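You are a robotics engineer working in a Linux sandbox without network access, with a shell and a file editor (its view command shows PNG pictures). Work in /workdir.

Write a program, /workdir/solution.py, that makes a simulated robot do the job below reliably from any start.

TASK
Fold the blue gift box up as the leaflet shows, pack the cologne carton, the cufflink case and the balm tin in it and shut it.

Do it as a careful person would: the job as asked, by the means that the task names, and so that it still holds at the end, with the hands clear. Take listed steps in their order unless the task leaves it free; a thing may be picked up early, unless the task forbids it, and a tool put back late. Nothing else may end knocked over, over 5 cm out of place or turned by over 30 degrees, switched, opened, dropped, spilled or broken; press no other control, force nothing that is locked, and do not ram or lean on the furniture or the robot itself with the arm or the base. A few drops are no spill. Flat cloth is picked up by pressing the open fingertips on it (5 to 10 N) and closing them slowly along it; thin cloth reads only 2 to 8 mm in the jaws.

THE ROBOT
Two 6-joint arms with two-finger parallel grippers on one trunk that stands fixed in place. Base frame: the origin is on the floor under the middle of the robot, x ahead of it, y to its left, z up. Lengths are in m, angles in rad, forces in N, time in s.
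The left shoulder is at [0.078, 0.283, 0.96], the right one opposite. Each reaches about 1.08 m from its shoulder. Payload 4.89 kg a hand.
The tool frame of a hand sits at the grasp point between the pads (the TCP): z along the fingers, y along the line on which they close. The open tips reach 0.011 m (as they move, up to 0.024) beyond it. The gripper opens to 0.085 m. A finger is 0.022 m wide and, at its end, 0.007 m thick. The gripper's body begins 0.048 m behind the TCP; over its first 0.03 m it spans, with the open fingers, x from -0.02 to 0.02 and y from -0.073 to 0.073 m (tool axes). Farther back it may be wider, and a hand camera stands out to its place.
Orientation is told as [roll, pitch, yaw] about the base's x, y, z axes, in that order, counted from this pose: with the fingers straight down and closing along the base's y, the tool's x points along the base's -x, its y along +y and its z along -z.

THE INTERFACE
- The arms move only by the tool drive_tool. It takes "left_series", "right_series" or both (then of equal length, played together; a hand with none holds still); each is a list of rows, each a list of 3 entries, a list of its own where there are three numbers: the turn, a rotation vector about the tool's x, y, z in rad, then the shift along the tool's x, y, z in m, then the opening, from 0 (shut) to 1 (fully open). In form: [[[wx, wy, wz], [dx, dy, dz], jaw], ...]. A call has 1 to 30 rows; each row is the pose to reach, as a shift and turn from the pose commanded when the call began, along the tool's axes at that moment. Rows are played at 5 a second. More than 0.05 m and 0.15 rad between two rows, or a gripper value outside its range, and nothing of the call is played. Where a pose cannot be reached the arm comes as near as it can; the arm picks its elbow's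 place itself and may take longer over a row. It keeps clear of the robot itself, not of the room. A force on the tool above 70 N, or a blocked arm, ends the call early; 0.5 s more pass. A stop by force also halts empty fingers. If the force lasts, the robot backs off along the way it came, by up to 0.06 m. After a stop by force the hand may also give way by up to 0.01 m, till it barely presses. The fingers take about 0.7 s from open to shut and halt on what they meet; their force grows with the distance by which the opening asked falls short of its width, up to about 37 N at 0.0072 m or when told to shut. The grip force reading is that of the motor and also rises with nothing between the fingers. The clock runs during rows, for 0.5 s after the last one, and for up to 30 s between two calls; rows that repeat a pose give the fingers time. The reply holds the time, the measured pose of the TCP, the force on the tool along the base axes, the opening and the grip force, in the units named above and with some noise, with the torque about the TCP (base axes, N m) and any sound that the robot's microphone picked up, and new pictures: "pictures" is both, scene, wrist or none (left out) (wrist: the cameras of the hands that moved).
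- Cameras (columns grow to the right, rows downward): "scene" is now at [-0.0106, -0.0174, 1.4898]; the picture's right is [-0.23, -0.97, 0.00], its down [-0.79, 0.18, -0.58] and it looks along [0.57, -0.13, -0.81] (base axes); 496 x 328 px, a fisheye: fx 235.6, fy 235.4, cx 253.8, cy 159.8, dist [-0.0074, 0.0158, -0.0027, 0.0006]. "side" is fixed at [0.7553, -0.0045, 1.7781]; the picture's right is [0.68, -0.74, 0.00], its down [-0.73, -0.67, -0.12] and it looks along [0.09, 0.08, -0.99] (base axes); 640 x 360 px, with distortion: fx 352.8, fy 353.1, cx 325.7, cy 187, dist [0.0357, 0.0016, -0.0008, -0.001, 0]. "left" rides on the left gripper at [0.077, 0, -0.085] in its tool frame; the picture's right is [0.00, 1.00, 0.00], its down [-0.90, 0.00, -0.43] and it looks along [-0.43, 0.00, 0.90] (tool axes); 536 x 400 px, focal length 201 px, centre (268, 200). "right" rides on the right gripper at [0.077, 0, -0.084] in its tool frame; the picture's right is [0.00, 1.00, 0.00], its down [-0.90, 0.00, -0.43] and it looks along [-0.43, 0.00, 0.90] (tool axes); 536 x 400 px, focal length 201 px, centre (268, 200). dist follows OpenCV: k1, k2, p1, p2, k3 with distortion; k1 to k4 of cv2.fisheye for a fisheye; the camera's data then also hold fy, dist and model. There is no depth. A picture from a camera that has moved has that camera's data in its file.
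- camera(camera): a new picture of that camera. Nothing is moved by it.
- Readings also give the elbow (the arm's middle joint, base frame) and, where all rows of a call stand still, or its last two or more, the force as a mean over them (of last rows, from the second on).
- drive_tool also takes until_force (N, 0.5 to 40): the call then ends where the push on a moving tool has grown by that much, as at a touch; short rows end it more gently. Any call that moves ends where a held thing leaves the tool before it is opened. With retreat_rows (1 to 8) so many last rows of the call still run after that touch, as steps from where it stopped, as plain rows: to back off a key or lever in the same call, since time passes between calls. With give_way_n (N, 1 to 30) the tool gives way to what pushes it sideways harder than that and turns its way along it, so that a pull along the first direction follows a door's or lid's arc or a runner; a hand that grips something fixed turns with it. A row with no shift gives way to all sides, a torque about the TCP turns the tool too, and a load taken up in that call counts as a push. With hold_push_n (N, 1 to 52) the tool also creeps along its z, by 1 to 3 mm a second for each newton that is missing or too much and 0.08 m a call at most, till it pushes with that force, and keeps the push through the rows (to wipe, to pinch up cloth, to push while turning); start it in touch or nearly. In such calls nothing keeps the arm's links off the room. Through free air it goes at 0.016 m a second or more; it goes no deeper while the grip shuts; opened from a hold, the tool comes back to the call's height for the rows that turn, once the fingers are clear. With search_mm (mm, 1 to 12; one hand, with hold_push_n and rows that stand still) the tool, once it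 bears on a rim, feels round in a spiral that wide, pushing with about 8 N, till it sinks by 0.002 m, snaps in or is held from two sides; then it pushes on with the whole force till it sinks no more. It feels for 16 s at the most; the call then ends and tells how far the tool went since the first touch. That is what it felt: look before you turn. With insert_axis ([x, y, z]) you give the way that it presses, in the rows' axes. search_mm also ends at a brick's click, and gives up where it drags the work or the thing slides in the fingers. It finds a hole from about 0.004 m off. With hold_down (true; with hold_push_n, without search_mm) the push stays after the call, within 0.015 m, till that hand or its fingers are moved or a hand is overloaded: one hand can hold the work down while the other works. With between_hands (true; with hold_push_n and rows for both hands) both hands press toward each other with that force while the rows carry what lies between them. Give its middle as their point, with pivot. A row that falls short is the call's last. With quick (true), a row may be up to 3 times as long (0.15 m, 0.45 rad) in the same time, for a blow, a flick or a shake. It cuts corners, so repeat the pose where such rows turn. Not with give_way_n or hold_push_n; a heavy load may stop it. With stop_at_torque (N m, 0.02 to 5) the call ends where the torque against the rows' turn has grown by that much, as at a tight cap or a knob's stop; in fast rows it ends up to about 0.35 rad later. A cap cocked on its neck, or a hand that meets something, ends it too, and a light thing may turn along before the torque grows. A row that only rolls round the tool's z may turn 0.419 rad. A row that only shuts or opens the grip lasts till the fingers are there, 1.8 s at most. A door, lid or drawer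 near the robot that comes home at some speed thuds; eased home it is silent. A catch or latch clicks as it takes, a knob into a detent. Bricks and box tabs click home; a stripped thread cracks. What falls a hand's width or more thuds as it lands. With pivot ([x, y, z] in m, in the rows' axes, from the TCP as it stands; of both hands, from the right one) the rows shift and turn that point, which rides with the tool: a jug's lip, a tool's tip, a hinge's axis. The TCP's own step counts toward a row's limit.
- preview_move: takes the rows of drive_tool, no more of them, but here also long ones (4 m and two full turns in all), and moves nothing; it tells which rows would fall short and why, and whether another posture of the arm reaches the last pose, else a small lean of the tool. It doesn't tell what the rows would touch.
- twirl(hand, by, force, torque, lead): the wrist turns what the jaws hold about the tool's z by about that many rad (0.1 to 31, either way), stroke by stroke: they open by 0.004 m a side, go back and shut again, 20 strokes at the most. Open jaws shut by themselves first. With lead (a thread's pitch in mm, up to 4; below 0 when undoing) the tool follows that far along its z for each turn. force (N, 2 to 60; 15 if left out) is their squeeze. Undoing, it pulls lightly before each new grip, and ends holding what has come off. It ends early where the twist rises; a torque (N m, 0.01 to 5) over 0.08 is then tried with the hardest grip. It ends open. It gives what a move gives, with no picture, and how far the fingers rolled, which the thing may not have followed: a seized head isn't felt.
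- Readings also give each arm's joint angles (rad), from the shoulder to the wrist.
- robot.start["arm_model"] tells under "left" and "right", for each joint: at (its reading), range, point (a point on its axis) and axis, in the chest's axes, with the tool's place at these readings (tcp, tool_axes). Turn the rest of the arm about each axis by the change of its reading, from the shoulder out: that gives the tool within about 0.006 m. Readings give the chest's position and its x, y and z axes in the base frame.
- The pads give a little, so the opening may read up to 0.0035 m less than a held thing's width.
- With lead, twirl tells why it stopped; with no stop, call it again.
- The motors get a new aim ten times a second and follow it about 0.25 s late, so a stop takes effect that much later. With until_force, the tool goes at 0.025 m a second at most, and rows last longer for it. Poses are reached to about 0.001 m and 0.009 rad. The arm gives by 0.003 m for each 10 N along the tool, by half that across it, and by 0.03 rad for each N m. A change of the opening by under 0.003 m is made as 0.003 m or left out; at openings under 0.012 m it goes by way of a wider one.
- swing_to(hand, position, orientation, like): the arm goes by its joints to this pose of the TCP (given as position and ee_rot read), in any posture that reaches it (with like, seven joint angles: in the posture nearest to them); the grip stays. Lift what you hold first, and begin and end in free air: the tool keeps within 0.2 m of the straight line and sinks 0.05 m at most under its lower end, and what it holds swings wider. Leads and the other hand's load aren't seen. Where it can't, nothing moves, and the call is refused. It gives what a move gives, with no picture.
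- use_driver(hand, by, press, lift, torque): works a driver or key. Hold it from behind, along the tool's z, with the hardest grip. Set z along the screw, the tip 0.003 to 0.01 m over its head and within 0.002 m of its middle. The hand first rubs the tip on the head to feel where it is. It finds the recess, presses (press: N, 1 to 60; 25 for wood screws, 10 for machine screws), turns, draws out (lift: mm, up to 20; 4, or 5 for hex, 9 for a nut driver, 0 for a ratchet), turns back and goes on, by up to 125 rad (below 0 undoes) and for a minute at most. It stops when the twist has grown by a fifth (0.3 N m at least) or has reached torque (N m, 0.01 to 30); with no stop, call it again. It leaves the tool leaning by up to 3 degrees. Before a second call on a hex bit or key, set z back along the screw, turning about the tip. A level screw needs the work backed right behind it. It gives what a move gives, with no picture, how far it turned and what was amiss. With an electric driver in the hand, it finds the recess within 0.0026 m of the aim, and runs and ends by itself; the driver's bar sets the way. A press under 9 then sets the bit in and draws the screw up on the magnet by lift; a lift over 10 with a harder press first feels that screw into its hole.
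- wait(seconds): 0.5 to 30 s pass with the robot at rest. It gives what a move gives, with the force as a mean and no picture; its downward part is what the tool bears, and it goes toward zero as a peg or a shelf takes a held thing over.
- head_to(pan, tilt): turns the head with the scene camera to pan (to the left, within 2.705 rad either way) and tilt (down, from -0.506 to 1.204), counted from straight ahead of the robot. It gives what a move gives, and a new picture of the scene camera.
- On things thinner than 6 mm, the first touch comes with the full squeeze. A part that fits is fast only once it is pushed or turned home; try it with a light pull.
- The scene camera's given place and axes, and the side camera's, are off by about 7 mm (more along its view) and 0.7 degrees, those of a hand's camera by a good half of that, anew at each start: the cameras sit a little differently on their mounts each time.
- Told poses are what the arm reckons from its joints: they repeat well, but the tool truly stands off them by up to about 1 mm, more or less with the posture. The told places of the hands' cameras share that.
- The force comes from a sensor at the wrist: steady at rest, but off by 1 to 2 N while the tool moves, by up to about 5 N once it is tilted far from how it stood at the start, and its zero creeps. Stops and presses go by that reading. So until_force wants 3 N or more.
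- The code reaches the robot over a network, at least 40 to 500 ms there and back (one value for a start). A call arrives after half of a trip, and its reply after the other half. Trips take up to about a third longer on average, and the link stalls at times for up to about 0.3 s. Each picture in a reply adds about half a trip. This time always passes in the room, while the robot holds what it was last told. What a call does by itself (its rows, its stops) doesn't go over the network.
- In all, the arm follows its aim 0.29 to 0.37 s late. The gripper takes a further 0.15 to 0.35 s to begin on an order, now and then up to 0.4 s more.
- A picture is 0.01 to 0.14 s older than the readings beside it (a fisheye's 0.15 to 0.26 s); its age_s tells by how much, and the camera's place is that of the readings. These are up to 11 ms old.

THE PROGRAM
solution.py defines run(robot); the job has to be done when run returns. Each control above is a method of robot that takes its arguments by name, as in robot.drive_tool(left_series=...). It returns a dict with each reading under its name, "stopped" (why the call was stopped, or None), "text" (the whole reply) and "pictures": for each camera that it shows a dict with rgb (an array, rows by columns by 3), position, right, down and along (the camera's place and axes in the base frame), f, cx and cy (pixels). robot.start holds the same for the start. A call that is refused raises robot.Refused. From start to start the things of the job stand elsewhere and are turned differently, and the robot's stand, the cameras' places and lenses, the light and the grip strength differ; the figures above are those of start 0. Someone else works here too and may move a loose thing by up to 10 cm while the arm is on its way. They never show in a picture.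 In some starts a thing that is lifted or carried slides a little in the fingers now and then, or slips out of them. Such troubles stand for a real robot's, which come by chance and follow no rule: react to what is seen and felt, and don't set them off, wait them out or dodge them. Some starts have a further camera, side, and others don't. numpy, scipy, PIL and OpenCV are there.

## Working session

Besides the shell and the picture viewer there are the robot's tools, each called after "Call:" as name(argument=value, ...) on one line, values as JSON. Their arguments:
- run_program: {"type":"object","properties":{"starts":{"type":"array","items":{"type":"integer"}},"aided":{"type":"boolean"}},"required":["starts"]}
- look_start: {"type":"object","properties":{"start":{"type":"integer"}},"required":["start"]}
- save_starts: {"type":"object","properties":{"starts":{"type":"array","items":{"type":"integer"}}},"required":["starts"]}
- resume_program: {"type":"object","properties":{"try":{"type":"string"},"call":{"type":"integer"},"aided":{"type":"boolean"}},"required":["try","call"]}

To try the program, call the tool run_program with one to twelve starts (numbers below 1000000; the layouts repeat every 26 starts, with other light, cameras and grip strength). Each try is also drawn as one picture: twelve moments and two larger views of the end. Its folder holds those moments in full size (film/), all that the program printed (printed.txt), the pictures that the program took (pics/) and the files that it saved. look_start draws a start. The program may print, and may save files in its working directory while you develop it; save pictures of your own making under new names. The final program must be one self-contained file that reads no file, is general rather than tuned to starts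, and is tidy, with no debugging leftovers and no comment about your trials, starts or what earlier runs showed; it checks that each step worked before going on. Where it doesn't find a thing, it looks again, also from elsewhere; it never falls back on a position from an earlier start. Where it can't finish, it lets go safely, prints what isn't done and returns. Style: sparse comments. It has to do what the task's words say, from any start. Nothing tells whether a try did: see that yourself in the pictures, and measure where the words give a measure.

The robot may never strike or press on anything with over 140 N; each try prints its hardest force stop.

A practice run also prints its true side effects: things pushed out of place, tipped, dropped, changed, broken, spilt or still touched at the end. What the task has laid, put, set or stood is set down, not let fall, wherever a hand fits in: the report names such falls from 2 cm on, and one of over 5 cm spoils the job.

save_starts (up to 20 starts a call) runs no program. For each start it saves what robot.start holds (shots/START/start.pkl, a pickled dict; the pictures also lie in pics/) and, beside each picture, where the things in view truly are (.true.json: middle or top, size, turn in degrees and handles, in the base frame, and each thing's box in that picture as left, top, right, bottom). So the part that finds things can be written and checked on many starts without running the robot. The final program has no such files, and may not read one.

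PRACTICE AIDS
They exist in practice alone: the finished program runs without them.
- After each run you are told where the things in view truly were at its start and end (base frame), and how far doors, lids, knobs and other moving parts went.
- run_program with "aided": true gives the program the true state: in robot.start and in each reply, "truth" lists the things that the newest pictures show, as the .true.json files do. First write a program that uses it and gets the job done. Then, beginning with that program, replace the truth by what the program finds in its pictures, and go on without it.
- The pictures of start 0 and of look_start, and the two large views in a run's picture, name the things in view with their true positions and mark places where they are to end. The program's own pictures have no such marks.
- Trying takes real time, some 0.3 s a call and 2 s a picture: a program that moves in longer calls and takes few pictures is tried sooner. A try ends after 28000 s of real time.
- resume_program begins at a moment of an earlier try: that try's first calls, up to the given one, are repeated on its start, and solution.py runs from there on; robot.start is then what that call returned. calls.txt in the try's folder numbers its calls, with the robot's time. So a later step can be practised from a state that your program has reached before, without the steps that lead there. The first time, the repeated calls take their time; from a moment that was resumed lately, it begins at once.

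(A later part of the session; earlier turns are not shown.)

Call:
run_program(starts=[62,53,66,67,69,70,72,73,75,76,77,52], aided=true)

```text
start 62: the program ran to its end; ended at 1396 s after 523 calls; force stops 0; side effects: none; picture: runs/060_start62/film.png
truly, at the start (base frame, m): blue gift box middle [0.53, 0.086, 0.741], turned -109.0 degrees; cologne carton middle [0.93, -0.103, 0.751], turned -64.0 degrees; blue gift box inside top [0.532, 0.085, 0.743], turned -109.0 degrees; cufflink case middle [0.37, -0.108, 0.751], turned 114.0 degrees; balm tin middle [0.535, -0.125, 0.75], turned 84.0 degrees; gift box leaflet middle [0.623, 0.487, 0.873], turned 13.0 degrees; blue gift box right back ear middle [0.577, -0.055, 0.741], turned to 0.0 degrees (shut 90.0, open 0.0); blue gift box right side middle [0.491, -0.026, 0.741], turned to -0.0 degrees (shut 90.0, open 0.0); blue gift box right lid wing middle [0.665, -0.074, 0.741], turned to 0.0 degrees (shut 90.0, open 0.0); blue gift box right front ear middle [0.407, 0.004, 0.741], turned to -0.0 degrees (shut 90.0, open 0.0); blue gift box left back ear middle [0.654, 0.168, 0.741], turned to 0.0 degrees (shut 90.0, open 0.0); blue gift box left side middle [0.569, 0.198, 0.741], turned to -0.0 degrees (shut 90.0, open 0.0); blue gift box back wall middle [0.616, 0.056, 0.741], turned to -0.0 degrees (shut 90.0, open 0.0); blue gift box left lid wing middle [0.735, 0.128, 0.741], turned to 0.0 degrees (shut 90.0, open 0.0); blue gift box lid middle [0.697, 0.028, 0.741], turned to -0.0 degrees (shut 90.0, open 0.0); blue gift box left front ear middle [0.484, 0.227, 0.741], turned to -0.0 degrees (shut 90.0, open 0.0)
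truly, at the end (base frame, m): blue gift box middle [0.577, 0.016, 0.741], turned -31.0 degrees; cologne carton middle [0.578, 0.017, 0.754], turned -121.0 degrees; blue gift box inside top [0.578, 0.018, 0.743], turned -31.0 degrees; cufflink case middle [0.62, -0.005, 0.754], turned 58.0 degrees; balm tin middle [0.539, 0.045, 0.753], turned 81.0 degrees; blue gift box wall top middle [0.545, -0.036, 0.794], turned to 91.3 degrees (shut 90.0, open 0.0); blue gift box right front ear middle [0.598, -0.068, 0.768], turned to 89.6 degrees (shut 90.0, open 0.0); blue gift box front wall middle [0.544, -0.039, 0.768], turned to 89.5 degrees (shut 90.0, open 0.0); blue gift box inner wall middle [0.547, -0.033, 0.768], turned to 87.9 degrees (shut 90.0, open 0.0); blue gift box lid flap middle [0.55, -0.029, 0.767], turned to 85.1 degrees (shut 90.0, open 0.0); blue gift box lid middle [0.581, 0.022, 0.792], turned to 94.7 degrees (shut 90.0, open 0.0); blue gift box right back ear middle [0.661, 0.036, 0.768], turned to 90.5 degrees (shut 90.0, open 0.0); blue gift box back wall middle [0.611, 0.072, 0.768], turned to 87.8 degrees (shut 90.0, open 0.0); blue gift box left front ear middle [0.493, -0.004, 0.767], turned to 89.6 degrees (shut 90.0, open 0.0); blue gift box right lid wing middle [0.652, -0.024, 0.772], turned to 96.1 degrees (shut 90.0, open 0.0); blue gift box right side middle [0.655, -0.031, 0.768], turned to 90.6 degrees (shut 90.0, open 0.0)
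truly, parts that move: blue gift box right back ear turns from 90 (shut) to 0 (open) degrees: 0 at the start, -45.3 to 162.5 on the way, 90.5 at the end; blue gift box right side turns from 90 (shut) to 0 (open) degrees: -0 at the start, -0 to 151 on the way, 90.6 at the end; blue gift box right lid wing turns from 90 (shut) to 0 (open) degrees: 0 at the start, 0 to 160.3 on the way, 96.1 at the end; blue gift box right front ear turns from 90 (shut) to 0 (open) degrees: -0 at the start, -45.4 to 158.5 on the way, 89.6 at the end; blue gift box left back ear turns from 90 (shut) to 0 (open) degrees: 0 at the start, -44.9 to 164.2 on the way, 90.8 at the end; blue gift box left side turns from 90 (shut) to 0 (open) degrees: -0 at the start, -0 to 150.8 on the way, 91.4 at the end; blue gift box back wall turns from 90 (shut) to 0 (open) degrees: -0 at the start, -0.3 to 90.7 on the way, 87.8 at the end; blue gift box left lid wing turns from 90 (shut) to 0 (open) degrees: 0 at the start, 0 to 159.5 on the way, 95.6 at the end

start 53: the program ran to its end; ended at 1193 s after 490 calls; force stops 0; side effects: none; picture: runs/060_start53/film.png
truly, at the start (base frame, m): blue gift box middle [0.675, 0.152, 0.741], turned -31.0 degrees; cologne carton middle [0.927, 0.121, 0.751], turned -1.0 degrees; blue gift box inside top [0.675, 0.153, 0.743], turned -31.0 degrees; cufflink case middle [0.482, -0.022, 0.751], turned -19.0 degrees; balm tin middle [0.948, -0.002, 0.75], turned 34.0 degrees; blue gift box left lid wing middle [0.675, 0.36, 0.741], turned to 0.0 degrees (shut 90.0, open 0.0); blue gift box lid flap middle [0.806, 0.373, 0.741], turned to -0.0 degrees (shut 90.0, open 0.0); blue gift box lid middle [0.765, 0.303, 0.741], turned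 to -0.0 degrees (shut 90.0, open 0.0); blue gift box left back ear middle [0.619, 0.289, 0.741], turned to 0.0 degrees (shut 90.0, open 0.0); gift box leaflet middle [0.82, 0.604, 0.873], turned -2.0 degrees; blue gift box back wall middle [0.721, 0.23, 0.741], turned to -0.0 degrees (shut 90.0, open 0.0); blue gift box right lid wing middle [0.858, 0.251, 0.741], turned to 0.0 degrees (shut 90.0, open 0.0); blue gift box left side middle [0.573, 0.212, 0.741], turned to -0.0 degrees (shut 90.0, open 0.0); blue gift box right back ear middle [0.822, 0.169, 0.741], turned to 0.0 degrees (shut 90.0, open 0.0); blue gift box right front ear middle [0.73, 0.014, 0.741], turned to -0.0 degrees (shut 90.0, open 0.0); blue gift box inner wall middle [0.598, 0.023, 0.741], turned to -0.0 degrees (shut 90.0, open 0.0)
truly, at the end (base frame, m): blue gift box middle [0.695, 0.083, 0.741], turned -21.0 degrees; cologne carton middle [0.696, 0.085, 0.754], turned 69.0 degrees; blue gift box inside top [0.695, 0.085, 0.743], turned -21.0 degrees; cufflink case middle [0.741, 0.07, 0.754], turned -21.0 degrees; balm tin middle [0.651, 0.104, 0.753], turned 29.0 degrees; blue gift box wall top middle [0.673, 0.026, 0.794], turned to 91.9 degrees (shut 90.0, open 0.0); blue gift box right front ear middle [0.731, 0.004, 0.768], turned to 89.6 degrees (shut 90.0, open 0.0); blue gift box front wall middle [0.672, 0.023, 0.768], turned to 89.5 degrees (shut 90.0, open 0.0); blue gift box inner wall middle [0.674, 0.029, 0.768], turned to 87.3 degrees (shut 90.0, open 0.0); blue gift box lid flap middle [0.676, 0.034, 0.767], turned to 85.3 degrees (shut 90.0, open 0.0); blue gift box lid middle [0.697, 0.089, 0.792], turned to 94.5 degrees (shut 90.0, open 0.0); blue gift box back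 wall middle [0.718, 0.144, 0.768], turned to 88.2 degrees (shut 90.0, open 0.0); blue gift box right back ear middle [0.773, 0.116, 0.768], turned to 93.6 degrees (shut 90.0, open 0.0); blue gift box left front ear middle [0.615, 0.048, 0.767], turned to 89.6 degrees (shut 90.0, open 0.0); blue gift box right lid wing middle [0.776, 0.057, 0.772], turned to 94.6 degrees (shut 90.0, open 0.0); blue gift box right side middle [0.78, 0.051, 0.768], turned to 90.3 degrees (shut 90.0, open 0.0)
truly, parts that move: blue gift box left lid wing turns from 90 (shut) to 0 (open) degrees: 0 at the start, 0 to 160.6 on the way, 96.3 at the end; blue gift box lid flap turns from 90 (shut) to 0 (open) degrees: -0 at the start, -0 to 109.4 on the way, 85.3 at the end; blue gift box lid turns from 90 (shut) to 0 (open) degrees: -0 at the start, -0 to 94.5 on the way, 94.5 at the end; blue gift box left back ear turns from 90 (shut) to 0 (open) degrees: 0 at the start, -40.4 to 163 on the way, 94.5 at the end; blue gift box back wall turns from 90 (shut) to 0 (open) degrees: -0 at the start, -0.2 to 90.6 on the way, 88.2 at the end; blue gift box right lid wing turns from 90 (shut) to 0 (open) degrees: 0 at the start, 0 to 158 on the way, 94.6 at the end; blue gift box left side turns from 90 (shut) to 0 (open) degrees: -0 at the start, -0 to 149.7 on the way, 91.3 at the end; blue gift box right back ear turns from 90 (shut) to 0 (open) degrees: 0 at the start, -37.4 to 162.4 on the way, 93.6 at the end

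start 66: the program ran to its end; ended at 1405 s after 514 calls; force stops 0; side effects: none; picture: runs/060_start66/film.png
truly, at the start (base frame, m): blue gift box middle [0.758, 0.014, 0.741], turned 4.0 degrees; cologne carton middle [1.007, 0.149, 0.751], turned 158.0 degrees; blue gift box inside top [0.758, 0.016, 0.743], turned 4.0 degrees; cufflink case middle [0.536, 0.042, 0.751], turned -56.0 degrees; balm tin middle [0.976, 0.027, 0.75], turned 172.0 degrees; blue gift box lid flap middle [0.74, 0.271, 0.741], turned to -0.0 degrees (shut 90.0, open 0.0); blue gift box left lid wing middle [0.639, 0.186, 0.741], turned to 0.0 degrees (shut 90.0, open 0.0); blue gift box lid middle [0.746, 0.19, 0.741], turned to -0.0 degrees (shut 90.0, open 0.0); blue gift box left front ear middle [0.646, -0.084, 0.741], turned to -0.0 degrees (shut 90.0, open 0.0); blue gift box left back ear middle [0.634, 0.096, 0.741], turned to 0.0 degrees (shut 90.0, open 0.0); gift box leaflet middle [0.823, 0.547, 0.873], turned 4.0 degrees; blue gift box back wall middle [0.751, 0.105, 0.741], turned to -0.0 degrees (shut 90.0, open 0.0); blue gift box right lid wing middle [0.852, 0.2, 0.741], turned to 0.0 degrees (shut 90.0, open 0.0); blue gift box inner wall middle [0.768, -0.136, 0.741], turned to -0.0 degrees (shut 90.0, open 0.0); blue gift box wall top middle [0.766, -0.106, 0.741], turned to -0.0 degrees (shut 90.0, open 0.0); blue gift box front wall middle [0.764, -0.076, 0.741], turned to -0.0 degrees (shut 90.0, open 0.0)
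truly, at the end (base frame, m): blue gift box middle [0.665, 0.011, 0.741], turned 3.0 degrees; cologne carton middle [0.665, 0.012, 0.754], turned 94.0 degrees; blue gift box inside top [0.665, 0.013, 0.743], turned 3.0 degrees; cufflink case middle [0.712, 0.018, 0.754], turned -87.0 degrees; balm tin middle [0.616, 0.012, 0.753], turned 171.0 degrees; blue gift box wall top middle [0.669, -0.05, 0.795], turned to 89.5 degrees (shut 90.0, open 0.0); blue gift box right front ear middle [0.73, -0.046, 0.768], turned to 89.6 degrees (shut 90.0, open 0.0); blue gift box front wall middle [0.669, -0.053, 0.768], turned to 89.5 degrees (shut 90.0, open 0.0); blue gift box inner wall middle [0.668, -0.046, 0.768], turned to 89.7 degrees (shut 90.0, open 0.0); blue gift box lid flap middle [0.668, -0.041, 0.767], turned to 84.7 degrees (shut 90.0, open 0.0); blue gift box lid middle [0.665, 0.018, 0.792], turned to 95.0 degrees (shut 90.0, open 0.0); blue gift box back wall middle [0.661, 0.076, 0.768], turned to 87.8 degrees (shut 90.0, open 0.0); blue gift box right back ear middle [0.723, 0.076, 0.768], turned to 89.9 degrees (shut 90.0, open 0.0); blue gift box left front ear middle [0.607, -0.053, 0.767], turned to 89.6 degrees (shut 90.0, open 0.0); blue gift box right lid wing middle [0.749, 0.021, 0.772], turned to 96.6 degrees (shut 90.0, open 0.0); blue gift box right side middle [0.756, 0.016, 0.768], turned to 90.7 degrees (shut 90.0, open 0.0)
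truly, parts that move: blue gift box lid flap turns from 90 (shut) to 0 (open) degrees: -0 at the start, -0 to 109.2 on the way, 84.7 at the end; blue gift box left lid wing turns from 90 (shut) to 0 (open) degrees: 0 at the start, 0 to 156.2 on the way, 93.5 at the end; blue gift box lid turns from 90 (shut) to 0 (open) degrees: -0 at the start, -0 to 95 on the way, 95 at the end; blue gift box left front ear turns from 90 (shut) to 0 (open) degrees: -0 at the start, -41.2 to 160.7 on the way, 89.6 at the end; blue gift box left back ear turns from 90 (shut) to 0 (open) degrees: 0 at the start, -41.2 to 163.5 on the way, 90.4 at the end; blue gift box back wall turns from 90 (shut) to 0 (open) degrees: -0 at the start, -0.5 to 90.6 on the way, 87.8 at the end; blue gift box right lid wing turns from 90 (shut) to 0 (open) degrees: 0 at the start, 0 to 161.1 on the way, 96.6 at the end; blue gift box inner wall turns from 90 (shut) to 0 (open) degrees: -0 at the start, -0.2 to 108.9 on the way, 89.7 at the end

start 67: the program ran to its end; ended at 1308 s after 513 calls; force stops 0; side effects: none; picture: runs/060_start67/film.png
truly, at the start (base frame, m): blue gift box middle [0.592, -0.046, 0.741], turned -10.0 degrees; cologne carton middle [0.808, -0.024, 0.751], turned 67.0 degrees; blue gift box inside top [0.592, -0.044, 0.743], turned -10.0 degrees; cufflink case middle [0.386, 0.066, 0.751], turned 143.0 degrees; balm tin middle [0.929, -0.083, 0.75], turned 164.0 degrees; blue gift box inner wall middle [0.566, -0.193, 0.741], turned to -0.0 degrees (shut 90.0, open 0.0); blue gift box wall top middle [0.571, -0.164, 0.741], turned to -0.0 degrees (shut 90.0, open 0.0); blue gift box front wall middle [0.576, -0.135, 0.741], turned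 to -0.0 degrees (shut 90.0, open 0.0); blue gift box right front ear middle [0.693, -0.154, 0.741], turned to -0.0 degrees (shut 90.0, open 0.0); blue gift box left front ear middle [0.46, -0.114, 0.741], turned to -0.0 degrees (shut 90.0, open 0.0); blue gift box lid flap middle [0.636, 0.208, 0.741], turned to -0.0 degrees (shut 90.0, open 0.0); gift box leaflet middle [0.558, 0.435, 0.873], turned 3.0 degrees; blue gift box right side middle [0.708, -0.066, 0.741], turned to -0.0 degrees (shut 90.0, open 0.0); blue gift box lid middle [0.622, 0.128, 0.741], turned to -0.0 degrees (shut 90.0, open 0.0); blue gift box right lid wing middle [0.727, 0.113, 0.741], turned to 0.0 degrees (shut 90.0, open 0.0); blue gift box left side middle [0.475, -0.025, 0.741], turned to -0.0 degrees (shut 90.0, open 0.0)
truly, at the end (base frame, m): blue gift box middle [0.593, -0.059, 0.741], turned -28.0 degrees; cologne carton middle [0.594, -0.053, 0.754], turned 62.0 degrees; blue gift box inside top [0.594, -0.057, 0.743], turned -28.0 degrees; cufflink case middle [0.633, -0.076, 0.754], turned 152.0 degrees; balm tin middle [0.552, -0.034, 0.753], turned 159.0 degrees; blue gift box wall top middle [0.565, -0.113, 0.795], turned to 87.1 degrees (shut 90.0, open 0.0); blue gift box right front ear middle [0.619, -0.141, 0.767], turned to 89.6 degrees (shut 90.0, open 0.0); blue gift box front wall middle [0.563, -0.115, 0.768], turned to 89.5 degrees (shut 90.0, open 0.0); blue gift box inner wall middle [0.567, -0.109, 0.769], turned to 92.1 degrees (shut 90.0, open 0.0); blue gift box lid flap middle [0.569, -0.105, 0.767], turned to 85.3 degrees (shut 90.0, open 0.0); blue gift box lid middle [0.597, -0.053, 0.792], turned to 94.5 degrees (shut 90.0, open 0.0); blue gift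 box back wall middle [0.624, -0.001, 0.768], turned to 88.0 degrees (shut 90.0, open 0.0); blue gift box right back ear middle [0.675, -0.035, 0.767], turned to 93.1 degrees (shut 90.0, open 0.0); blue gift box left front ear middle [0.51, -0.083, 0.768], turned to 89.6 degrees (shut 90.0, open 0.0); blue gift box right lid wing middle [0.67, -0.094, 0.772], turned to 96.7 degrees (shut 90.0, open 0.0); blue gift box right side middle [0.674, -0.101, 0.768], turned to 91.4 degrees (shut 90.0, open 0.0)
truly, parts that move: blue gift box inner wall turns from 90 (shut) to 0 (open) degrees: -0 at the start, -0 to 108.8 on the way, 92.1 at the end; blue gift box wall top turns from 90 (shut) to 0 (open) degrees: -0 at the start, -0.2 to 98.2 on the way, 87.1 at the end; blue gift box front wall turns from 90 (shut) to 0 (open) degrees: -0 at the start, -0 to 90.7 on the way, 89.5 at the end; blue gift box right front ear turns from 90 (shut) to 0 (open) degrees: -0 at the start, -61.7 to 154.1 on the way, 89.6 at the end; blue gift box left front ear turns from 90 (shut) to 0 (open) degrees: -0 at the start, -40.8 to 162.9 on the way, 89.6 at the end; blue gift box lid flap turns from 90 (shut) to 0 (open) degrees: -0 at the start, -0 to 109 on the way, 85.3 at the end; blue gift box right side turns from 90 (shut) to 0 (open) degrees: -0 at the start, -0 to 155.7 on the way, 91.4 at the end; blue gift box lid turns from 90 (shut) to 0 (open) degrees: -0 at the start, -0 to 94.5 on the way, 94.5 at the end

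start 69: the program ran to its end; ended at 1166 s after 484 calls; force stops 0; side effects: none; picture: runs/060_start69/film.png
truly, at the start (base frame, m): blue gift box middle [0.701, -0.09, 0.741], turned 7.0 degrees; cologne carton middle [0.93, 0.124, 0.751], turned 132.0 degrees; blue gift box inside top [0.701, -0.089, 0.743], turned 7.0 degrees; cufflink case middle [0.493, -0.139, 0.751], turned -58.0 degrees; balm tin middle [0.967, -0.061, 0.75], turned -138.0 degrees; blue gift box lid flap middle [0.669, 0.165, 0.741], turned to -0.0 degrees (shut 90.0, open 0.0); blue gift box lid middle [0.679, 0.085, 0.741], turned to -0.0 degrees (shut 90.0, open 0.0); blue gift box right lid wing middle [0.784, 0.101, 0.741], turned to 0.0 degrees (shut 90.0, open 0.0); blue gift box left lid wing middle [0.573, 0.074, 0.741], turned to 0.0 degrees (shut 90.0, open 0.0); blue gift box back wall middle [0.69, 0.0, 0.741], turned to -0.0 degrees (shut 90.0, open 0.0); blue gift box left front ear middle [0.595, -0.194, 0.741], turned to -0.0 degrees (shut 90.0, open 0.0); blue gift box right back ear middle [0.807, 0.014, 0.741], turned to 0.0 degrees (shut 90.0, open 0.0); gift box leaflet middle [0.786, 0.45, 0.873], turned -19.0 degrees; blue gift box left back ear middle [0.573, -0.016, 0.741], turned to 0.0 degrees (shut 90.0, open 0.0); blue gift box inner wall middle [0.72, -0.239, 0.741], turned to -0.0 degrees (shut 90.0, open 0.0); blue gift box wall top middle [0.716, -0.21, 0.741], turned to -0.0 degrees (shut 90.0, open 0.0)
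truly, at the end (base frame, m): blue gift box middle [0.702, -0.063, 0.741], turned 6.0 degrees; cologne carton middle [0.701, -0.061, 0.754], turned 96.0 degrees; blue gift box inside top [0.701, -0.062, 0.743], turned 6.0 degrees; cufflink case middle [0.748, -0.055, 0.754], turned -84.0 degrees; balm tin middle [0.652, -0.065, 0.753], turned -131.0 degrees; blue gift box wall top middle [0.708, -0.124, 0.795], turned to 87.9 degrees (shut 90.0, open 0.0); blue gift box right front ear middle [0.77, -0.117, 0.768], turned to 89.6 degrees (shut 90.0, open 0.0); blue gift box front wall middle [0.708, -0.127, 0.768], turned to 89.5 degrees (shut 90.0, open 0.0); blue gift box inner wall middle [0.707, -0.12, 0.769], turned to 91.3 degrees (shut 90.0, open 0.0); blue gift box lid flap middle [0.707, -0.116, 0.767], turned to 84.9 degrees (shut 90.0, open 0.0); blue gift box lid middle [0.701, -0.056, 0.792], turned to 94.8 degrees (shut 90.0, open 0.0); blue gift box right back ear middle [0.757, 0.003, 0.768], turned to 90.0 degrees (shut 90.0, open 0.0); blue gift box back wall middle [0.695, 0.001, 0.768], turned to 87.8 degrees (shut 90.0, open 0.0); blue gift box left front ear middle [0.646, -0.13, 0.768], turned to 89.6 degrees (shut 90.0, open 0.0); blue gift box right lid wing middle [0.786, -0.05, 0.772], turned to 95.4 degrees (shut 90.0, open 0.0); blue gift box right side middle [0.792, -0.054, 0.768], turned to 90.3 degrees (shut 90.0, open 0.0)
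truly, parts that move: blue gift box lid flap turns from 90 (shut) to 0 (open) degrees: -0 at the start, -0 to 111.3 on the way, 84.9 at the end; blue gift box lid turns from 90 (shut) to 0 (open) degrees: -0 at the start, -0 to 94.8 on the way, 94.8 at the end; blue gift box right lid wing turns from 90 (shut) to 0 (open) degrees: 0 at the start, 0 to 159.2 on the way, 95.4 at the end; blue gift box left lid wing turns from 90 (shut) to 0 (open) degrees: 0 at the start, 0 to 157.1 on the way, 94 at the end; blue gift box back wall turns from 90 (shut) to 0 (open) degrees: -0 at the start, -0.7 to 90.6 on the way, 87.8 at the end; blue gift box left front ear turns from 90 (shut) to 0 (open) degrees: -0 at the start, -41.6 to 160.5 on the way, 89.6 at the end; blue gift box right back ear turns from 90 (shut) to 0 (open) degrees: 0 at the start, -41.2 to 160.8 on the way, 90 at the end; blue gift box left back ear turns from 90 (shut) to 0 (open) degrees: 0 at the start, -41.5 to 163.1 on the way, 90.3 at the end

start 70: the program ran to its end; ended at 1470 s after 548 calls; force stops 0; side effects: none; picture: runs/060_start70/film.png
truly, at the start (base frame, m): blue gift box middle [0.66, 0.146, 0.741], turned 30.0 degrees; cologne carton middle [0.901, 0.069, 0.751], turned 116.0 degrees; blue gift box inside top [0.659, 0.147, 0.743], turned 30.0 degrees; cufflink case middle [0.481, 0.052, 0.751], turned 78.0 degrees; balm tin middle [1.0, 0.15, 0.75], turned 66.0 degrees; gift box leaflet middle [0.757, 0.533, 0.873], turned -6.0 degrees; blue gift box right lid wing middle [0.662, 0.354, 0.741], turned to 0.0 degrees (shut 90.0, open 0.0); blue gift box lid flap middle [0.531, 0.368, 0.741], turned to -0.0 degrees (shut 90.0, open 0.0);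 blue gift box lid middle [0.571, 0.298, 0.741], turned to -0.0 degrees (shut 90.0, open 0.0); blue gift box right back ear middle [0.717, 0.283, 0.741], turned to 0.0 degrees (shut 90.0, open 0.0); blue gift box back wall middle [0.614, 0.224, 0.741], turned to -0.0 degrees (shut 90.0, open 0.0); blue gift box left front ear middle [0.604, 0.008, 0.741], turned to -0.0 degrees (shut 90.0, open 0.0); blue gift box inner wall middle [0.736, 0.016, 0.741], turned to -0.0 degrees (shut 90.0, open 0.0); blue gift box left lid wing middle [0.478, 0.247, 0.741], turned to 0.0 degrees (shut 90.0, open 0.0); blue gift box wall top middle [0.721, 0.041, 0.741], turned to -0.0 degrees (shut 90.0, open 0.0); blue gift box right side middle [0.762, 0.205, 0.741], turned to -0.0 degrees (shut 90.0, open 0.0)
truly, at the end (base frame, m): blue gift box middle [0.606, 0.069, 0.741], turned 27.0 degrees; cologne carton middle [0.603, 0.072, 0.754], turned 117.0 degrees; blue gift box inside top [0.605, 0.071, 0.743], turned 27.0 degrees; cufflink case middle [0.646, 0.095, 0.754], turned 117.0 degrees; balm tin middle [0.56, 0.05, 0.753], turned 93.0 degrees; blue gift box wall top middle [0.633, 0.015, 0.794], turned to 92.0 degrees (shut 90.0, open 0.0); blue gift box right front ear middle [0.688, 0.043, 0.768], turned to 89.6 degrees (shut 90.0, open 0.0); blue gift box front wall middle [0.635, 0.012, 0.768], turned to 89.5 degrees (shut 90.0, open 0.0); blue gift box inner wall middle [0.631, 0.018, 0.768], turned to 87.2 degrees (shut 90.0, open 0.0); blue gift box lid flap middle [0.629, 0.022, 0.766], turned to 84.9 degrees (shut 90.0, open 0.0); blue gift box lid middle [0.602, 0.075, 0.791], turned to 94.9 degrees (shut 90.0, open 0.0); blue gift box back wall middle [0.576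, 0.127, 0.768], turned to 88.0 degrees (shut 90.0, open 0.0); blue gift box right back ear middle [0.634, 0.151, 0.768], turned to 92.3 degrees (shut 90.0, open 0.0); blue gift box left front ear middle [0.578, -0.013, 0.767], turned to 89.6 degrees (shut 90.0, open 0.0); blue gift box right lid wing middle [0.679, 0.112, 0.772], turned to 96.5 degrees (shut 90.0, open 0.0); blue gift box right side middle [0.687, 0.111, 0.768], turned to 90.6 degrees (shut 90.0, open 0.0)
truly, parts that move: blue gift box right lid wing turns from 90 (shut) to 0 (open) degrees: 0 at the start, 0 to 161 on the way, 96.5 at the end; blue gift box lid flap turns from 90 (shut) to 0 (open) degrees: -0 at the start, -0 to 110.9 on the way, 84.9 at the end; blue gift box lid turns from 90 (shut) to 0 (open) degrees: -0 at the start, -0 to 94.9 on the way, 94.9 at the end; blue gift box right back ear turns from 90 (shut) to 0 (open) degrees: 0 at the start, -47.6 to 160.3 on the way, 92.3 at the end; blue gift box back wall turns from 90 (shut) to 0 (open) degrees: -0 at the start, -0.7 to 90.6 on the way, 88 at the end; blue gift box left front ear turns from 90 (shut) to 0 (open) degrees: -0 at the start, -54.1 to 160.9 on the way, 89.6 at the end; blue gift box inner wall turns from 90 (shut) to 0 (open) degrees: -0 at the start, -0.2 to 108.5 on the way, 87.2 at the end; blue gift box left lid wing turns from 90 (shut) to 0 (open) degrees: 0 at the start, -0.1 to 157.9 on the way, 94.6 at the end

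start 72: the program ran to its end; ended at 1353 s after 551 calls; force stops 0; side effects: none; picture: runs/060_start72/film.png
truly, at the start (base frame, m): blue gift box middle [0.836, 0.167, 0.741], turned -11.0 degrees; cologne carton middle [1.042, 0.127, 0.751], turned 20.0 degrees; blue gift box inside top [0.837, 0.169, 0.743], turned -11.0 degrees; cufflink case middle [0.621, 0.141, 0.751], turned -119.0 degrees; balm tin middle [1.062, 0.213, 0.75], turned -79.0 degrees; gift box leaflet middle [0.786, 0.647, 0.873], turned -9.0 degrees; blue gift box left lid wing middle [0.767, 0.363, 0.741], turned to 0.0 degrees (shut 90.0, open 0.0); blue gift box left front ear middle [0.703, 0.102, 0.741], turned to -0.0 degrees (shut 90.0, open 0.0); blue gift box inner wall middle [0.807, 0.02, 0.741], turned to -0.0 degrees (shut 90.0, open 0.0); blue gift box left back ear middle [0.738, 0.278, 0.741], turned to 0.0 degrees (shut 90.0, open 0.0); blue gift box wall top middle [0.813, 0.049, 0.741], turned to -0.0 degrees (shut 90.0, open 0.0); blue gift box front wall middle [0.819, 0.078, 0.741], turned to -0.0 degrees (shut 90.0, open 0.0); blue gift box left side middle [0.721, 0.19, 0.741], turned to -0.0 degrees (shut 90.0, open 0.0)
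truly, at the end (base frame, m): blue gift box middle [0.678, 0.094, 0.741], turned -18.0 degrees; cologne carton middle [0.678, 0.097, 0.754], turned 72.0 degrees; blue gift box inside top [0.678, 0.095, 0.743], turned -18.0 degrees; cufflink case middle [0.725, 0.083, 0.754], turned -108.0 degrees; balm tin middle [0.631, 0.114, 0.753], turned -91.0 degrees; blue gift box wall top middle [0.659, 0.036, 0.794], turned to 92.0 degrees (shut 90.0, open 0.0); blue gift box right front ear middle [0.718, 0.016, 0.768], turned to 89.6 degrees (shut 90.0, open 0.0); blue gift box front wall middle [0.658, 0.032, 0.768], turned to 89.5 degrees (shut 90.0, open 0.0); blue gift box inner wall middle [0.66, 0.039, 0.768], turned to 87.2 degrees (shut 90.0, open 0.0); blue gift box lid flap middle [0.661, 0.044, 0.767], turned to 84.9 degrees (shut 90.0, open 0.0); blue gift box lid middle [0.68, 0.1, 0.792], turned to 94.8 degrees (shut 90.0, open 0.0); blue gift box back wall middle [0.698, 0.155, 0.768], turned to 87.8 degrees (shut 90.0, open 0.0); blue gift box right back ear middle [0.756, 0.132, 0.768], turned to 90.3 degrees (shut 90.0, open 0.0); blue gift box left front ear middle [0.6, 0.055, 0.768], turned to 89.6 degrees (shut 90.0, open 0.0); blue gift box right lid wing middle [0.76, 0.072, 0.772], turned to 95.8 degrees (shut 90.0, open 0.0); blue gift box right side middle [0.765, 0.065, 0.768], turned to 90.4 degrees (shut 90.0, open 0.0)
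truly, parts that move: blue gift box left lid wing turns from 90 (shut) to 0 (open) degrees: 0 at the start, 0 to 158.5 on the way, 94.9 at the end; blue gift box left front ear turns from 90 (shut) to 0 (open) degrees: -0 at the start, -33.2 to 161.7 on the way, 89.6 at the end; blue gift box inner wall turns from 90 (shut) to 0 (open) degrees: -0 at the start, -0 to 109.4 on the way, 87.2 at the end; blue gift box left back ear turns from 90 (shut) to 0 (open) degrees: 0 at the start, -33.1 to 163.8 on the way, 90.7 at the end; blue gift box wall top turns from 90 (shut) to 0 (open) degrees: -0 at the start, -0.2 to 98.1 on the way, 92 at the end; blue gift box front wall turns from 90 (shut) to 0 (open) degrees: -0 at the start, -0 to 90.7 on the way, 89.5 at the end; blue gift box left side turns from 90 (shut) to 0 (open) degrees: -0 at the start, -0 to 148 on the way, 90.6 at the end; blue gift box lid turns from 90 (shut) to 0 (open) degrees: -0 at the start, -0 to 94.8 on the way, 94.8 at the end

start 73: the program ran to its end; ended at 1241 s after 516 calls; force stops 0; side effects: none; picture: runs/060_start73/film.png
truly, at the start (base frame, m): blue gift box middle [0.553, -0.074, 0.741], turned -58.0 degrees; cologne carton middle [0.931, -0.154, 0.751], turned -150.0 degrees; blue gift box inside top [0.554, -0.073, 0.743], turned -58.0 degrees; cufflink case middle [0.836, -0.176, 0.751], turned -5.0 degrees; balm tin middle [0.989, -0.04, 0.75], turned 60.0 degrees; blue gift box right side middle [0.615, -0.174, 0.741], turned to -0.0 degrees (shut 90.0, open 0.0); blue gift box right front ear middle [0.539, -0.222, 0.741], turned to -0.0 degrees (shut 90.0, open 0.0); blue gift box left back ear middle [0.566, 0.074, 0.741], turned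 to 0.0 degrees (shut 90.0, open 0.0); blue gift box left lid wing middle [0.648, 0.111, 0.741], turned to 0.0 degrees (shut 90.0, open 0.0); blue gift box left side middle [0.49, 0.026, 0.741], turned to -0.0 degrees (shut 90.0, open 0.0); blue gift box right back ear middle [0.692, -0.127, 0.741], turned to 0.0 degrees (shut 90.0, open 0.0); gift box leaflet middle [0.754, 0.314, 0.873], turned -1.0 degrees; blue gift box back wall middle [0.63, -0.026, 0.741], turned to -0.0 degrees (shut 90.0, open 0.0); blue gift box lid middle [0.702, 0.019, 0.741], turned to -0.0 degrees (shut 90.0, open 0.0); blue gift box left front ear middle [0.414, -0.022, 0.741], turned to -0.0 degrees (shut 90.0, open 0.0); blue gift box right lid wing middle [0.761, -0.069, 0.741], turned to 0.0 degrees (shut 90.0, open 0.0)
truly, at the end (base frame, m): blue gift box middle [0.527, -0.131, 0.741], turned 4.0 degrees; cologne carton middle [0.526, -0.127, 0.754], turned -86.0 degrees; blue gift box inside top [0.527, -0.129, 0.743], turned 4.0 degrees; cufflink case middle [0.574, -0.123, 0.754], turned 3.0 degrees; balm tin middle [0.477, -0.129, 0.753], turned 62.0 degrees; blue gift box wall top middle [0.531, -0.191, 0.795], turned to 88.0 degrees (shut 90.0, open 0.0); blue gift box right front ear middle [0.592, -0.188, 0.768], turned to 89.6 degrees (shut 90.0, open 0.0); blue gift box front wall middle [0.531, -0.195, 0.768], turned to 89.5 degrees (shut 90.0, open 0.0); blue gift box inner wall middle [0.53, -0.188, 0.769], turned to 91.2 degrees (shut 90.0, open 0.0); blue gift box lid flap middle [0.53, -0.183, 0.767], turned to 85.1 degrees (shut 90.0, open 0.0); blue gift box lid middle [0.527, -0.124, 0.792], turned to 94.7 degrees (shut 90.0, open 0.0); blue gift box back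 wall middle [0.523, -0.066, 0.768], turned to 88.1 degrees (shut 90.0, open 0.0); blue gift box right back ear middle [0.585, -0.068, 0.768], turned to 92.9 degrees (shut 90.0, open 0.0); blue gift box left front ear middle [0.469, -0.195, 0.767], turned to 89.6 degrees (shut 90.0, open 0.0); blue gift box right lid wing middle [0.612, -0.121, 0.772], turned to 95.3 degrees (shut 90.0, open 0.0); blue gift box right side middle [0.618, -0.125, 0.768], turned to 90.5 degrees (shut 90.0, open 0.0)
truly, parts that move: blue gift box right side turns from 90 (shut) to 0 (open) degrees: -0 at the start, -0 to 151.5 on the way, 90.5 at the end; blue gift box right front ear turns from 90 (shut) to 0 (open) degrees: -0 at the start, -47.5 to 159.2 on the way, 89.6 at the end; blue gift box left back ear turns from 90 (shut) to 0 (open) degrees: 0 at the start, -43.4 to 162.4 on the way, 93.4 at the end; blue gift box left lid wing turns from 90 (shut) to 0 (open) degrees: 0 at the start, 0 to 156.8 on the way, 93.9 at the end; blue gift box left side turns from 90 (shut) to 0 (open) degrees: -0 at the start, -0 to 150.4 on the way, 91.1 at the end; blue gift box right back ear turns from 90 (shut) to 0 (open) degrees: 0 at the start, -47.4 to 160.5 on the way, 92.9 at the end; blue gift box back wall turns from 90 (shut) to 0 (open) degrees: -0 at the start, -0.7 to 90.6 on the way, 88.1 at the end; blue gift box lid turns from 90 (shut) to 0 (open) degrees: -0 at the start, -0 to 94.7 on the way, 94.7 at the end

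start 75: the program ran to its end; ended at 1205 s after 436 calls; force stops 0; side effects: none; picture: runs/060_start75/film.png
truly, at the start (base frame, m): blue gift box middle [0.592, -0.012, 0.741], turned 10.0 degrees; cologne carton middle [0.896, -0.101, 0.751], turned -129.0 degrees; blue gift box inside top [0.591, -0.01, 0.743], turned 10.0 degrees; cufflink case middle [0.37, -0.139, 0.751], turned 48.0 degrees; balm tin middle [0.777, 0.135, 0.75], turned -101.0 degrees; blue gift box lid middle [0.562, 0.162, 0.741], turned to 0.0 degrees (shut 90.0, open 0.0); blue gift box right lid wing middle [0.666, 0.183, 0.741], turned to 0.0 degrees (shut 90.0, open 0.0); blue gift box lid flap middle [0.548, 0.241, 0.741], turned to 0.0 degrees (shut 90.0, open 0.0); blue gift box back wall middle [0.576, 0.077, 0.741], turned to 0.0 degrees (shut 90.0, open 0.0); blue gift box right back ear middle [0.693, 0.097, 0.741], turned to 0.0 degrees (shut 90.0, open 0.0); blue gift box left lid wing middle [0.456, 0.146, 0.741], turned to 0.0 degrees (shut 90.0, open 0.0); blue gift box inner wall middle [0.617, -0.16, 0.741], turned to 0.0 degrees (shut 90.0, open 0.0); gift box leaflet middle [0.736, 0.454, 0.873], turned -18.0 degrees; blue gift box left back ear middle [0.46, 0.057, 0.741], turned to 0.0 degrees (shut 90.0, open 0.0); blue gift box wall top middle [0.612, -0.131, 0.741], turned to -0.0 degrees (shut 90.0, open 0.0); blue gift box right side middle [0.708, 0.008, 0.741], turned to -0.0 degrees (shut 90.0, open 0.0)
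truly, at the end (base frame, m): blue gift box middle [0.601, -0.011, 0.741], turned 10.0 degrees; cologne carton middle [0.6, -0.008, 0.754], turned -79.0 degrees; blue gift box inside top [0.601, -0.009, 0.743], turned 10.0 degrees; cufflink case middle [0.647, 0.003, 0.754], turned 11.0 degrees; balm tin middle [0.553, -0.016, 0.753], turned -92.0 degrees; blue gift box wall top middle [0.612, -0.071, 0.795], turned to 87.1 degrees (shut 90.0, open 0.0); blue gift box right front ear middle [0.673, -0.059, 0.768], turned to 89.6 degrees (shut 90.0, open 0.0); blue gift box front wall middle [0.613, -0.074, 0.768], turned to 89.5 degrees (shut 90.0, open 0.0); blue gift box inner wall middle [0.612, -0.067, 0.769], turned to 92.1 degrees (shut 90.0, open 0.0); blue gift box lid flap middle [0.611, -0.063, 0.767], turned to 85.2 degrees (shut 90.0, open 0.0); blue gift box lid middle [0.6, -0.004, 0.792], turned to 94.6 degrees (shut 90.0, open 0.0); blue gift box back wall middle [0.589, 0.053, 0.768], turned to 88.0 degrees (shut 90.0, open 0.0); blue gift box right back ear middle [0.651, 0.059, 0.768], turned to 92.4 degrees (shut 90.0, open 0.0); blue gift box left front ear middle [0.552, -0.082, 0.767], turned to 89.6 degrees (shut 90.0, open 0.0); blue gift box right lid wing middle [0.684, 0.009, 0.772], turned to 96.8 degrees (shut 90.0, open 0.0); blue gift box right side middle [0.691, 0.006, 0.768], turned to 90.4 degrees (shut 90.0, open 0.0)
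truly, parts that move: blue gift box lid turns from 90 (shut) to 0 (open) degrees: 0 at the start, 0 to 94.6 on the way, 94.6 at the end; blue gift box right lid wing turns from 90 (shut) to 0 (open) degrees: 0 at the start, 0 to 161.4 on the way, 96.8 at the end; blue gift box lid flap turns from 90 (shut) to 0 (open) degrees: 0 at the start, 0 to 108.2 on the way, 85.2 at the end; blue gift box back wall turns from 90 (shut) to 0 (open) degrees: 0 at the start, -0.6 to 90.7 on the way, 88 at the end; blue gift box right back ear turns from 90 (shut) to 0 (open) degrees: 0 at the start, -41.5 to 162.9 on the way, 92.4 at the end; blue gift box left lid wing turns from 90 (shut) to 0 (open) degrees: 0 at the start, 0 to 156.2 on the way, 93.6 at the end; blue gift box inner wall turns from 90 (shut) to 0 (open) degrees: 0 at the start, 0 to 108.6 on the way, 92.1 at the end; blue gift box left back ear turns from 90 (shut) to 0 (open) degrees: 0 at the start, -52.3 to 163.4 on the way, 92.9 at the end

start 76: the program ran to its end; ended at 1126 s after 451 calls; force stops 0; side effects: none; picture: runs/060_start76/film.png
truly, at the start (base frame, m): blue gift box middle [0.667, 0.077, 0.741], turned 6.0 degrees; cologne carton middle [0.89, 0.095, 0.751], turned 168.0 degrees; blue gift box inside top [0.667, 0.078, 0.743], turned 6.0 degrees; cufflink case middle [0.44, -0.067, 0.751], turned 136.0 degrees; balm tin middle [0.891, -0.063, 0.75], turned 0.0 degrees; gift box leaflet middle [0.649, 0.555, 0.873], turned -10.0 degrees; blue gift box lid flap middle [0.64, 0.332, 0.741], turned to -0.0 degrees (shut 90.0, open 0.0); blue gift box lid middle [0.649, 0.252, 0.741], turned to -0.0 degrees (shut 90.0, open 0.0); blue gift box right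 lid wing middle [0.754, 0.266, 0.741], turned to 0.0 degrees (shut 90.0, open 0.0); blue gift box left lid wing middle [0.543, 0.244, 0.741], turned to 0.0 degrees (shut 90.0, open 0.0); blue gift box back wall middle [0.658, 0.167, 0.741], turned to -0.0 degrees (shut 90.0, open 0.0); blue gift box inner wall middle [0.683, -0.073, 0.741], turned to -0.0 degrees (shut 90.0, open 0.0); blue gift box right back ear middle [0.775, 0.178, 0.741], turned to 0.0 degrees (shut 90.0, open 0.0); blue gift box wall top middle [0.68, -0.043, 0.741], turned to -0.0 degrees (shut 90.0, open 0.0); blue gift box left back ear middle [0.54, 0.154, 0.741], turned to 0.0 degrees (shut 90.0, open 0.0); blue gift box left front ear middle [0.559, -0.025, 0.741], turned to -0.0 degrees (shut 90.0, open 0.0)
truly, at the end (base frame, m): blue gift box middle [0.645, 0.056, 0.741], turned 6.0 degrees; cologne carton middle [0.645, 0.059, 0.754], turned 97.0 degrees; blue gift box inside top [0.645, 0.058, 0.743], turned 6.0 degrees; cufflink case middle [0.692, 0.065, 0.754], turned 96.0 degrees; balm tin middle [0.596, 0.055, 0.753], turned 8.0 degrees; blue gift box wall top middle [0.652, -0.005, 0.795], turned to 87.6 degrees (shut 90.0, open 0.0); blue gift box right front ear middle [0.714, 0.002, 0.768], turned to 89.6 degrees (shut 90.0, open 0.0); blue gift box front wall middle [0.652, -0.008, 0.768], turned to 89.5 degrees (shut 90.0, open 0.0); blue gift box inner wall middle [0.652, -0.001, 0.769], turned to 91.6 degrees (shut 90.0, open 0.0); blue gift box lid flap middle [0.651, 0.004, 0.766], turned to 84.7 degrees (shut 90.0, open 0.0); blue gift box lid middle [0.644, 0.063, 0.792], turned to 95.0 degrees (shut 90.0, open 0.0); blue gift box right back ear middle [0.7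, 0.123, 0.768], turned to 89.9 degrees (shut 90.0, open 0.0); blue gift box back wall middle [0.638, 0.121, 0.768], turned to 87.8 degrees (shut 90.0, open 0.0); blue gift box left front ear middle [0.591, -0.011, 0.768], turned to 89.6 degrees (shut 90.0, open 0.0); blue gift box right lid wing middle [0.729, 0.07, 0.772], turned to 95.2 degrees (shut 90.0, open 0.0); blue gift box right side middle [0.736, 0.066, 0.768], turned to 90.3 degrees (shut 90.0, open 0.0)
truly, parts that move: blue gift box lid flap turns from 90 (shut) to 0 (open) degrees: -0 at the start, -0 to 110 on the way, 84.7 at the end; blue gift box lid turns from 90 (shut) to 0 (open) degrees: -0 at the start, -0 to 95 on the way, 95 at the end; blue gift box right lid wing turns from 90 (shut) to 0 (open) degrees: 0 at the start, 0 to 159 on the way, 95.2 at the end; blue gift box left lid wing turns from 90 (shut) to 0 (open) degrees: 0 at the start, 0 to 156.7 on the way, 93.8 at the end; blue gift box back wall turns from 90 (shut) to 0 (open) degrees: -0 at the start, -0.6 to 90.6 on the way, 87.8 at the end; blue gift box inner wall turns from 90 (shut) to 0 (open) degrees: -0 at the start, -0.1 to 108.7 on the way, 91.6 at the end; blue gift box right back ear turns from 90 (shut) to 0 (open) degrees: 0 at the start, -34.3 to 160.4 on the way, 89.9 at the end; blue gift box wall top turns from 90 (shut) to 0 (open) degrees: -0 at the start, -0.4 to 98.4 on the way, 87.6 at the end

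start 77: the program ran to its end; ended at 1417 s after 522 calls; force stops 0; side effects: none; picture: runs/060_start77/film.png
truly, at the start (base frame, m): blue gift box middle [0.745, 0.088, 0.741], turned 96.0 degrees; cologne carton middle [1.03, -0.098, 0.751], turned -17.0 degrees; blue gift box inside top [0.743, 0.088, 0.743], turned 96.0 degrees; cufflink case middle [0.509, -0.129, 0.751], turned -29.0 degrees; balm tin middle [0.896, -0.097, 0.75], turned -167.0 degrees; gift box leaflet middle [0.664, 0.432, 0.873], turned 2.0 degrees; blue gift box right back ear middle [0.642, 0.196, 0.741], turned to 0.0 degrees (shut 90.0, open 0.0); blue gift box right lid wing middle [0.555, 0.175, 0.741], turned to 0.0 degrees (shut 90.0, open 0.0); blue gift box right side middle [0.732, 0.206, 0.741], turned to -0.0 degrees (shut 90.0, open 0.0); blue gift box back wall middle [0.654, 0.078, 0.741], turned to -0.0 degrees (shut 90.0, open 0.0); blue gift box right front ear middle [0.821, 0.215, 0.741], turned to -0.0 degrees (shut 90.0, open 0.0); blue gift box lid middle [0.569, 0.069, 0.741], turned to -0.0 degrees (shut 90.0, open 0.0); blue gift box left lid wing middle [0.578, -0.037, 0.741], turned to 0.0 degrees (shut 90.0, open 0.0); blue gift box left back ear middle [0.668, -0.039, 0.741], turned to 0.0 degrees (shut 90.0, open 0.0); blue gift box lid flap middle [0.489, 0.06, 0.741], turned to -0.0 degrees (shut 90.0, open 0.0); blue gift box front wall middle [0.835, 0.098, 0.741], turned to -0.0 degrees (shut 90.0, open 0.0)
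truly, at the end (base frame, m): blue gift box middle [0.663, 0.068, 0.741], turned 118.0 degrees; cologne carton middle [0.66, 0.066, 0.754], turned 28.0 degrees; blue gift box inside top [0.662, 0.067, 0.743], turned 118.0 degrees; cufflink case middle [0.637, 0.11, 0.754], turned -62.0 degrees; balm tin middle [0.682, 0.022, 0.753], turned 138.0 degrees; blue gift box wall top middle [0.718, 0.096, 0.795], turned to 89.2 degrees (shut 90.0, open 0.0); blue gift box right front ear middle [0.689, 0.151, 0.767], turned to 89.6 degrees (shut 90.0, open 0.0); blue gift box front wall middle [0.72, 0.098, 0.768], turned to 89.5 degrees (shut 90.0, open 0.0); blue gift box inner wall middle [0.714, 0.095, 0.768], turned to 90.0 degrees (shut 90.0, open 0.0); blue gift box lid flap middle [0.71, 0.092, 0.767], turned to 85.1 degrees (shut 90.0, open 0.0); blue gift box lid middle [0.657, 0.065, 0.792], turned to 94.7 degrees (shut 90.0, open 0.0); blue gift box back wall middle [0.606, 0.038, 0.768], turned to 88.0 degrees (shut 90.0, open 0.0); blue gift box right back ear middle [0.582, 0.095, 0.767], turned to 92.8 degrees (shut 90.0, open 0.0); blue gift box left front ear middle [0.746, 0.041, 0.768], turned to 89.6 degrees (shut 90.0, open 0.0); blue gift box right lid wing middle [0.62, 0.141, 0.772], turned to 97.5 degrees (shut 90.0, open 0.0); blue gift box right side middle [0.621, 0.149, 0.768], turned to 91.4 degrees (shut 90.0, open 0.0)
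truly, parts that move: blue gift box right back ear turns from 90 (shut) to 0 (open) degrees: 0 at the start, -52.7 to 161 on the way, 92.8 at the end; blue gift box right lid wing turns from 90 (shut) to 0 (open) degrees: 0 at the start, 0 to 162.6 on the way, 97.5 at the end; blue gift box right side turns from 90 (shut) to 0 (open) degrees: -0 at the start, -0 to 152.9 on the way, 91.4 at the end; blue gift box back wall turns from 90 (shut) to 0 (open) degrees: -0 at the start, -0.7 to 90.6 on the way, 88 at the end; blue gift box right front ear turns from 90 (shut) to 0 (open) degrees: -0 at the start, -52.7 to 159.1 on the way, 89.6 at the end; blue gift box lid turns from 90 (shut) to 0 (open) degrees: -0 at the start, -0 to 94.7 on the way, 94.7 at the end; blue gift box left lid wing turns from 90 (shut) to 0 (open) degrees: 0 at the start, 0 to 159.1 on the way, 95.4 at the end; blue gift box left back ear turns from 90 (shut) to 0 (open) degrees: 0 at the start, -47.3 to 161.2 on the way, 92.3 at the end

start 52: the program ran to its end; ended at 1521 s after 603 calls; force stops 0; side effects: none; picture: runs/060_start52/film.png
truly, at the start (base frame, m): blue gift box middle [0.809, 0.103, 0.741], turned -8.0 degrees; cologne carton middle [0.99, 0.021, 0.751], turned -3.0 degrees; blue gift box inside top [0.809, 0.105, 0.743], turned -8.0 degrees; cufflink case middle [0.535, -0.058, 0.751], turned -31.0 degrees; balm tin middle [1.02, 0.122, 0.75], turned 142.0 degrees; blue gift box left lid wing middle [0.728, 0.295, 0.741], turned to 0.0 degrees (shut 90.0, open 0.0); blue gift box left back ear middle [0.705, 0.208, 0.741], turned to 0.0 degrees (shut 90.0, open 0.0); blue gift box lid middle [0.833, 0.278, 0.741], turned to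 -0.0 degrees (shut 90.0, open 0.0); gift box leaflet middle [0.794, 0.528, 0.873], turned 8.0 degrees; blue gift box left side middle [0.692, 0.119, 0.741], turned to -0.0 degrees (shut 90.0, open 0.0); blue gift box back wall middle [0.822, 0.193, 0.741], turned to -0.0 degrees (shut 90.0, open 0.0); blue gift box lid flap middle [0.844, 0.358, 0.741], turned to -0.0 degrees (shut 90.0, open 0.0); blue gift box left front ear middle [0.68, 0.03, 0.741], turned to -0.0 degrees (shut 90.0, open 0.0); blue gift box right lid wing middle [0.939, 0.266, 0.741], turned to 0.0 degrees (shut 90.0, open 0.0); blue gift box inner wall middle [0.789, -0.046, 0.741], turned to -0.0 degrees (shut 90.0, open 0.0); blue gift box wall top middle [0.793, -0.017, 0.741], turned to -0.0 degrees (shut 90.0, open 0.0)
truly, at the end (base frame, m): blue gift box middle [0.704, -0.001, 0.741], turned -5.0 degrees; cologne carton middle [0.706, 0.001, 0.754], turned 86.0 degrees; blue gift box inside top [0.704, 0.001, 0.743], turned -5.0 degrees; cufflink case middle [0.753, 0.0, 0.754], turned -4.0 degrees; balm tin middle [0.656, 0.007, 0.753], turned 139.0 degrees; blue gift box wall top middle [0.699, -0.061, 0.795], turned to 90.1 degrees (shut 90.0, open 0.0); blue gift box right front ear middle [0.76, -0.067, 0.767], turned to 89.6 degrees (shut 90.0, open 0.0); blue gift box front wall middle [0.699, -0.065, 0.768], turned to 89.5 degrees (shut 90.0, open 0.0); blue gift box inner wall middle [0.699, -0.058, 0.768], turned to 89.1 degrees (shut 90.0, open 0.0); blue gift box lid flap middle [0.7, -0.053, 0.767], turned to 84.8 degrees (shut 90.0, open 0.0); blue gift box lid middle [0.705, 0.006, 0.792], turned to 94.9 degrees (shut 90.0, open 0.0); blue gift box back wall middle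 [0.71, 0.064, 0.768], turned to 87.9 degrees (shut 90.0, open 0.0); blue gift box right back ear middle [0.771, 0.054, 0.767], turned to 90.8 degrees (shut 90.0, open 0.0); blue gift box left front ear middle [0.638, -0.056, 0.767], turned to 89.6 degrees (shut 90.0, open 0.0); blue gift box right lid wing middle [0.789, -0.003, 0.772], turned to 97.2 degrees (shut 90.0, open 0.0); blue gift box right side middle [0.795, -0.009, 0.768], turned to 91.3 degrees (shut 90.0, open 0.0)
truly, parts that move: blue gift box left lid wing turns from 90 (shut) to 0 (open) degrees: 0 at the start, 0 to 159 on the way, 95.3 at the end; blue gift box left back ear turns from 90 (shut) to 0 (open) degrees: 0 at the start, -61.3 to 163.5 on the way, 90.9 at the end; blue gift box lid turns from 90 (shut) to 0 (open) degrees: -0 at the start, -0 to 94.9 on the way, 94.9 at the end; blue gift box left side turns from 90 (shut) to 0 (open) degrees: -0 at the start, -0 to 155.5 on the way, 91.3 at the end; blue gift box back wall turns from 90 (shut) to 0 (open) degrees: -0 at the start, -0.6 to 90.7 on the way, 87.9 at the end; blue gift box lid flap turns from 90 (shut) to 0 (open) degrees: -0 at the start, -0 to 108.7 on the way, 84.8 at the end; blue gift box left front ear turns from 90 (shut) to 0 (open) degrees: -0 at the start, -61.3 to 160.1 on the way, 89.6 at the end; blue gift box right lid wing turns from 90 (shut) to 0 (open) degrees: 0 at the start, 0 to 162.2 on the way, 97.2 at the end
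```

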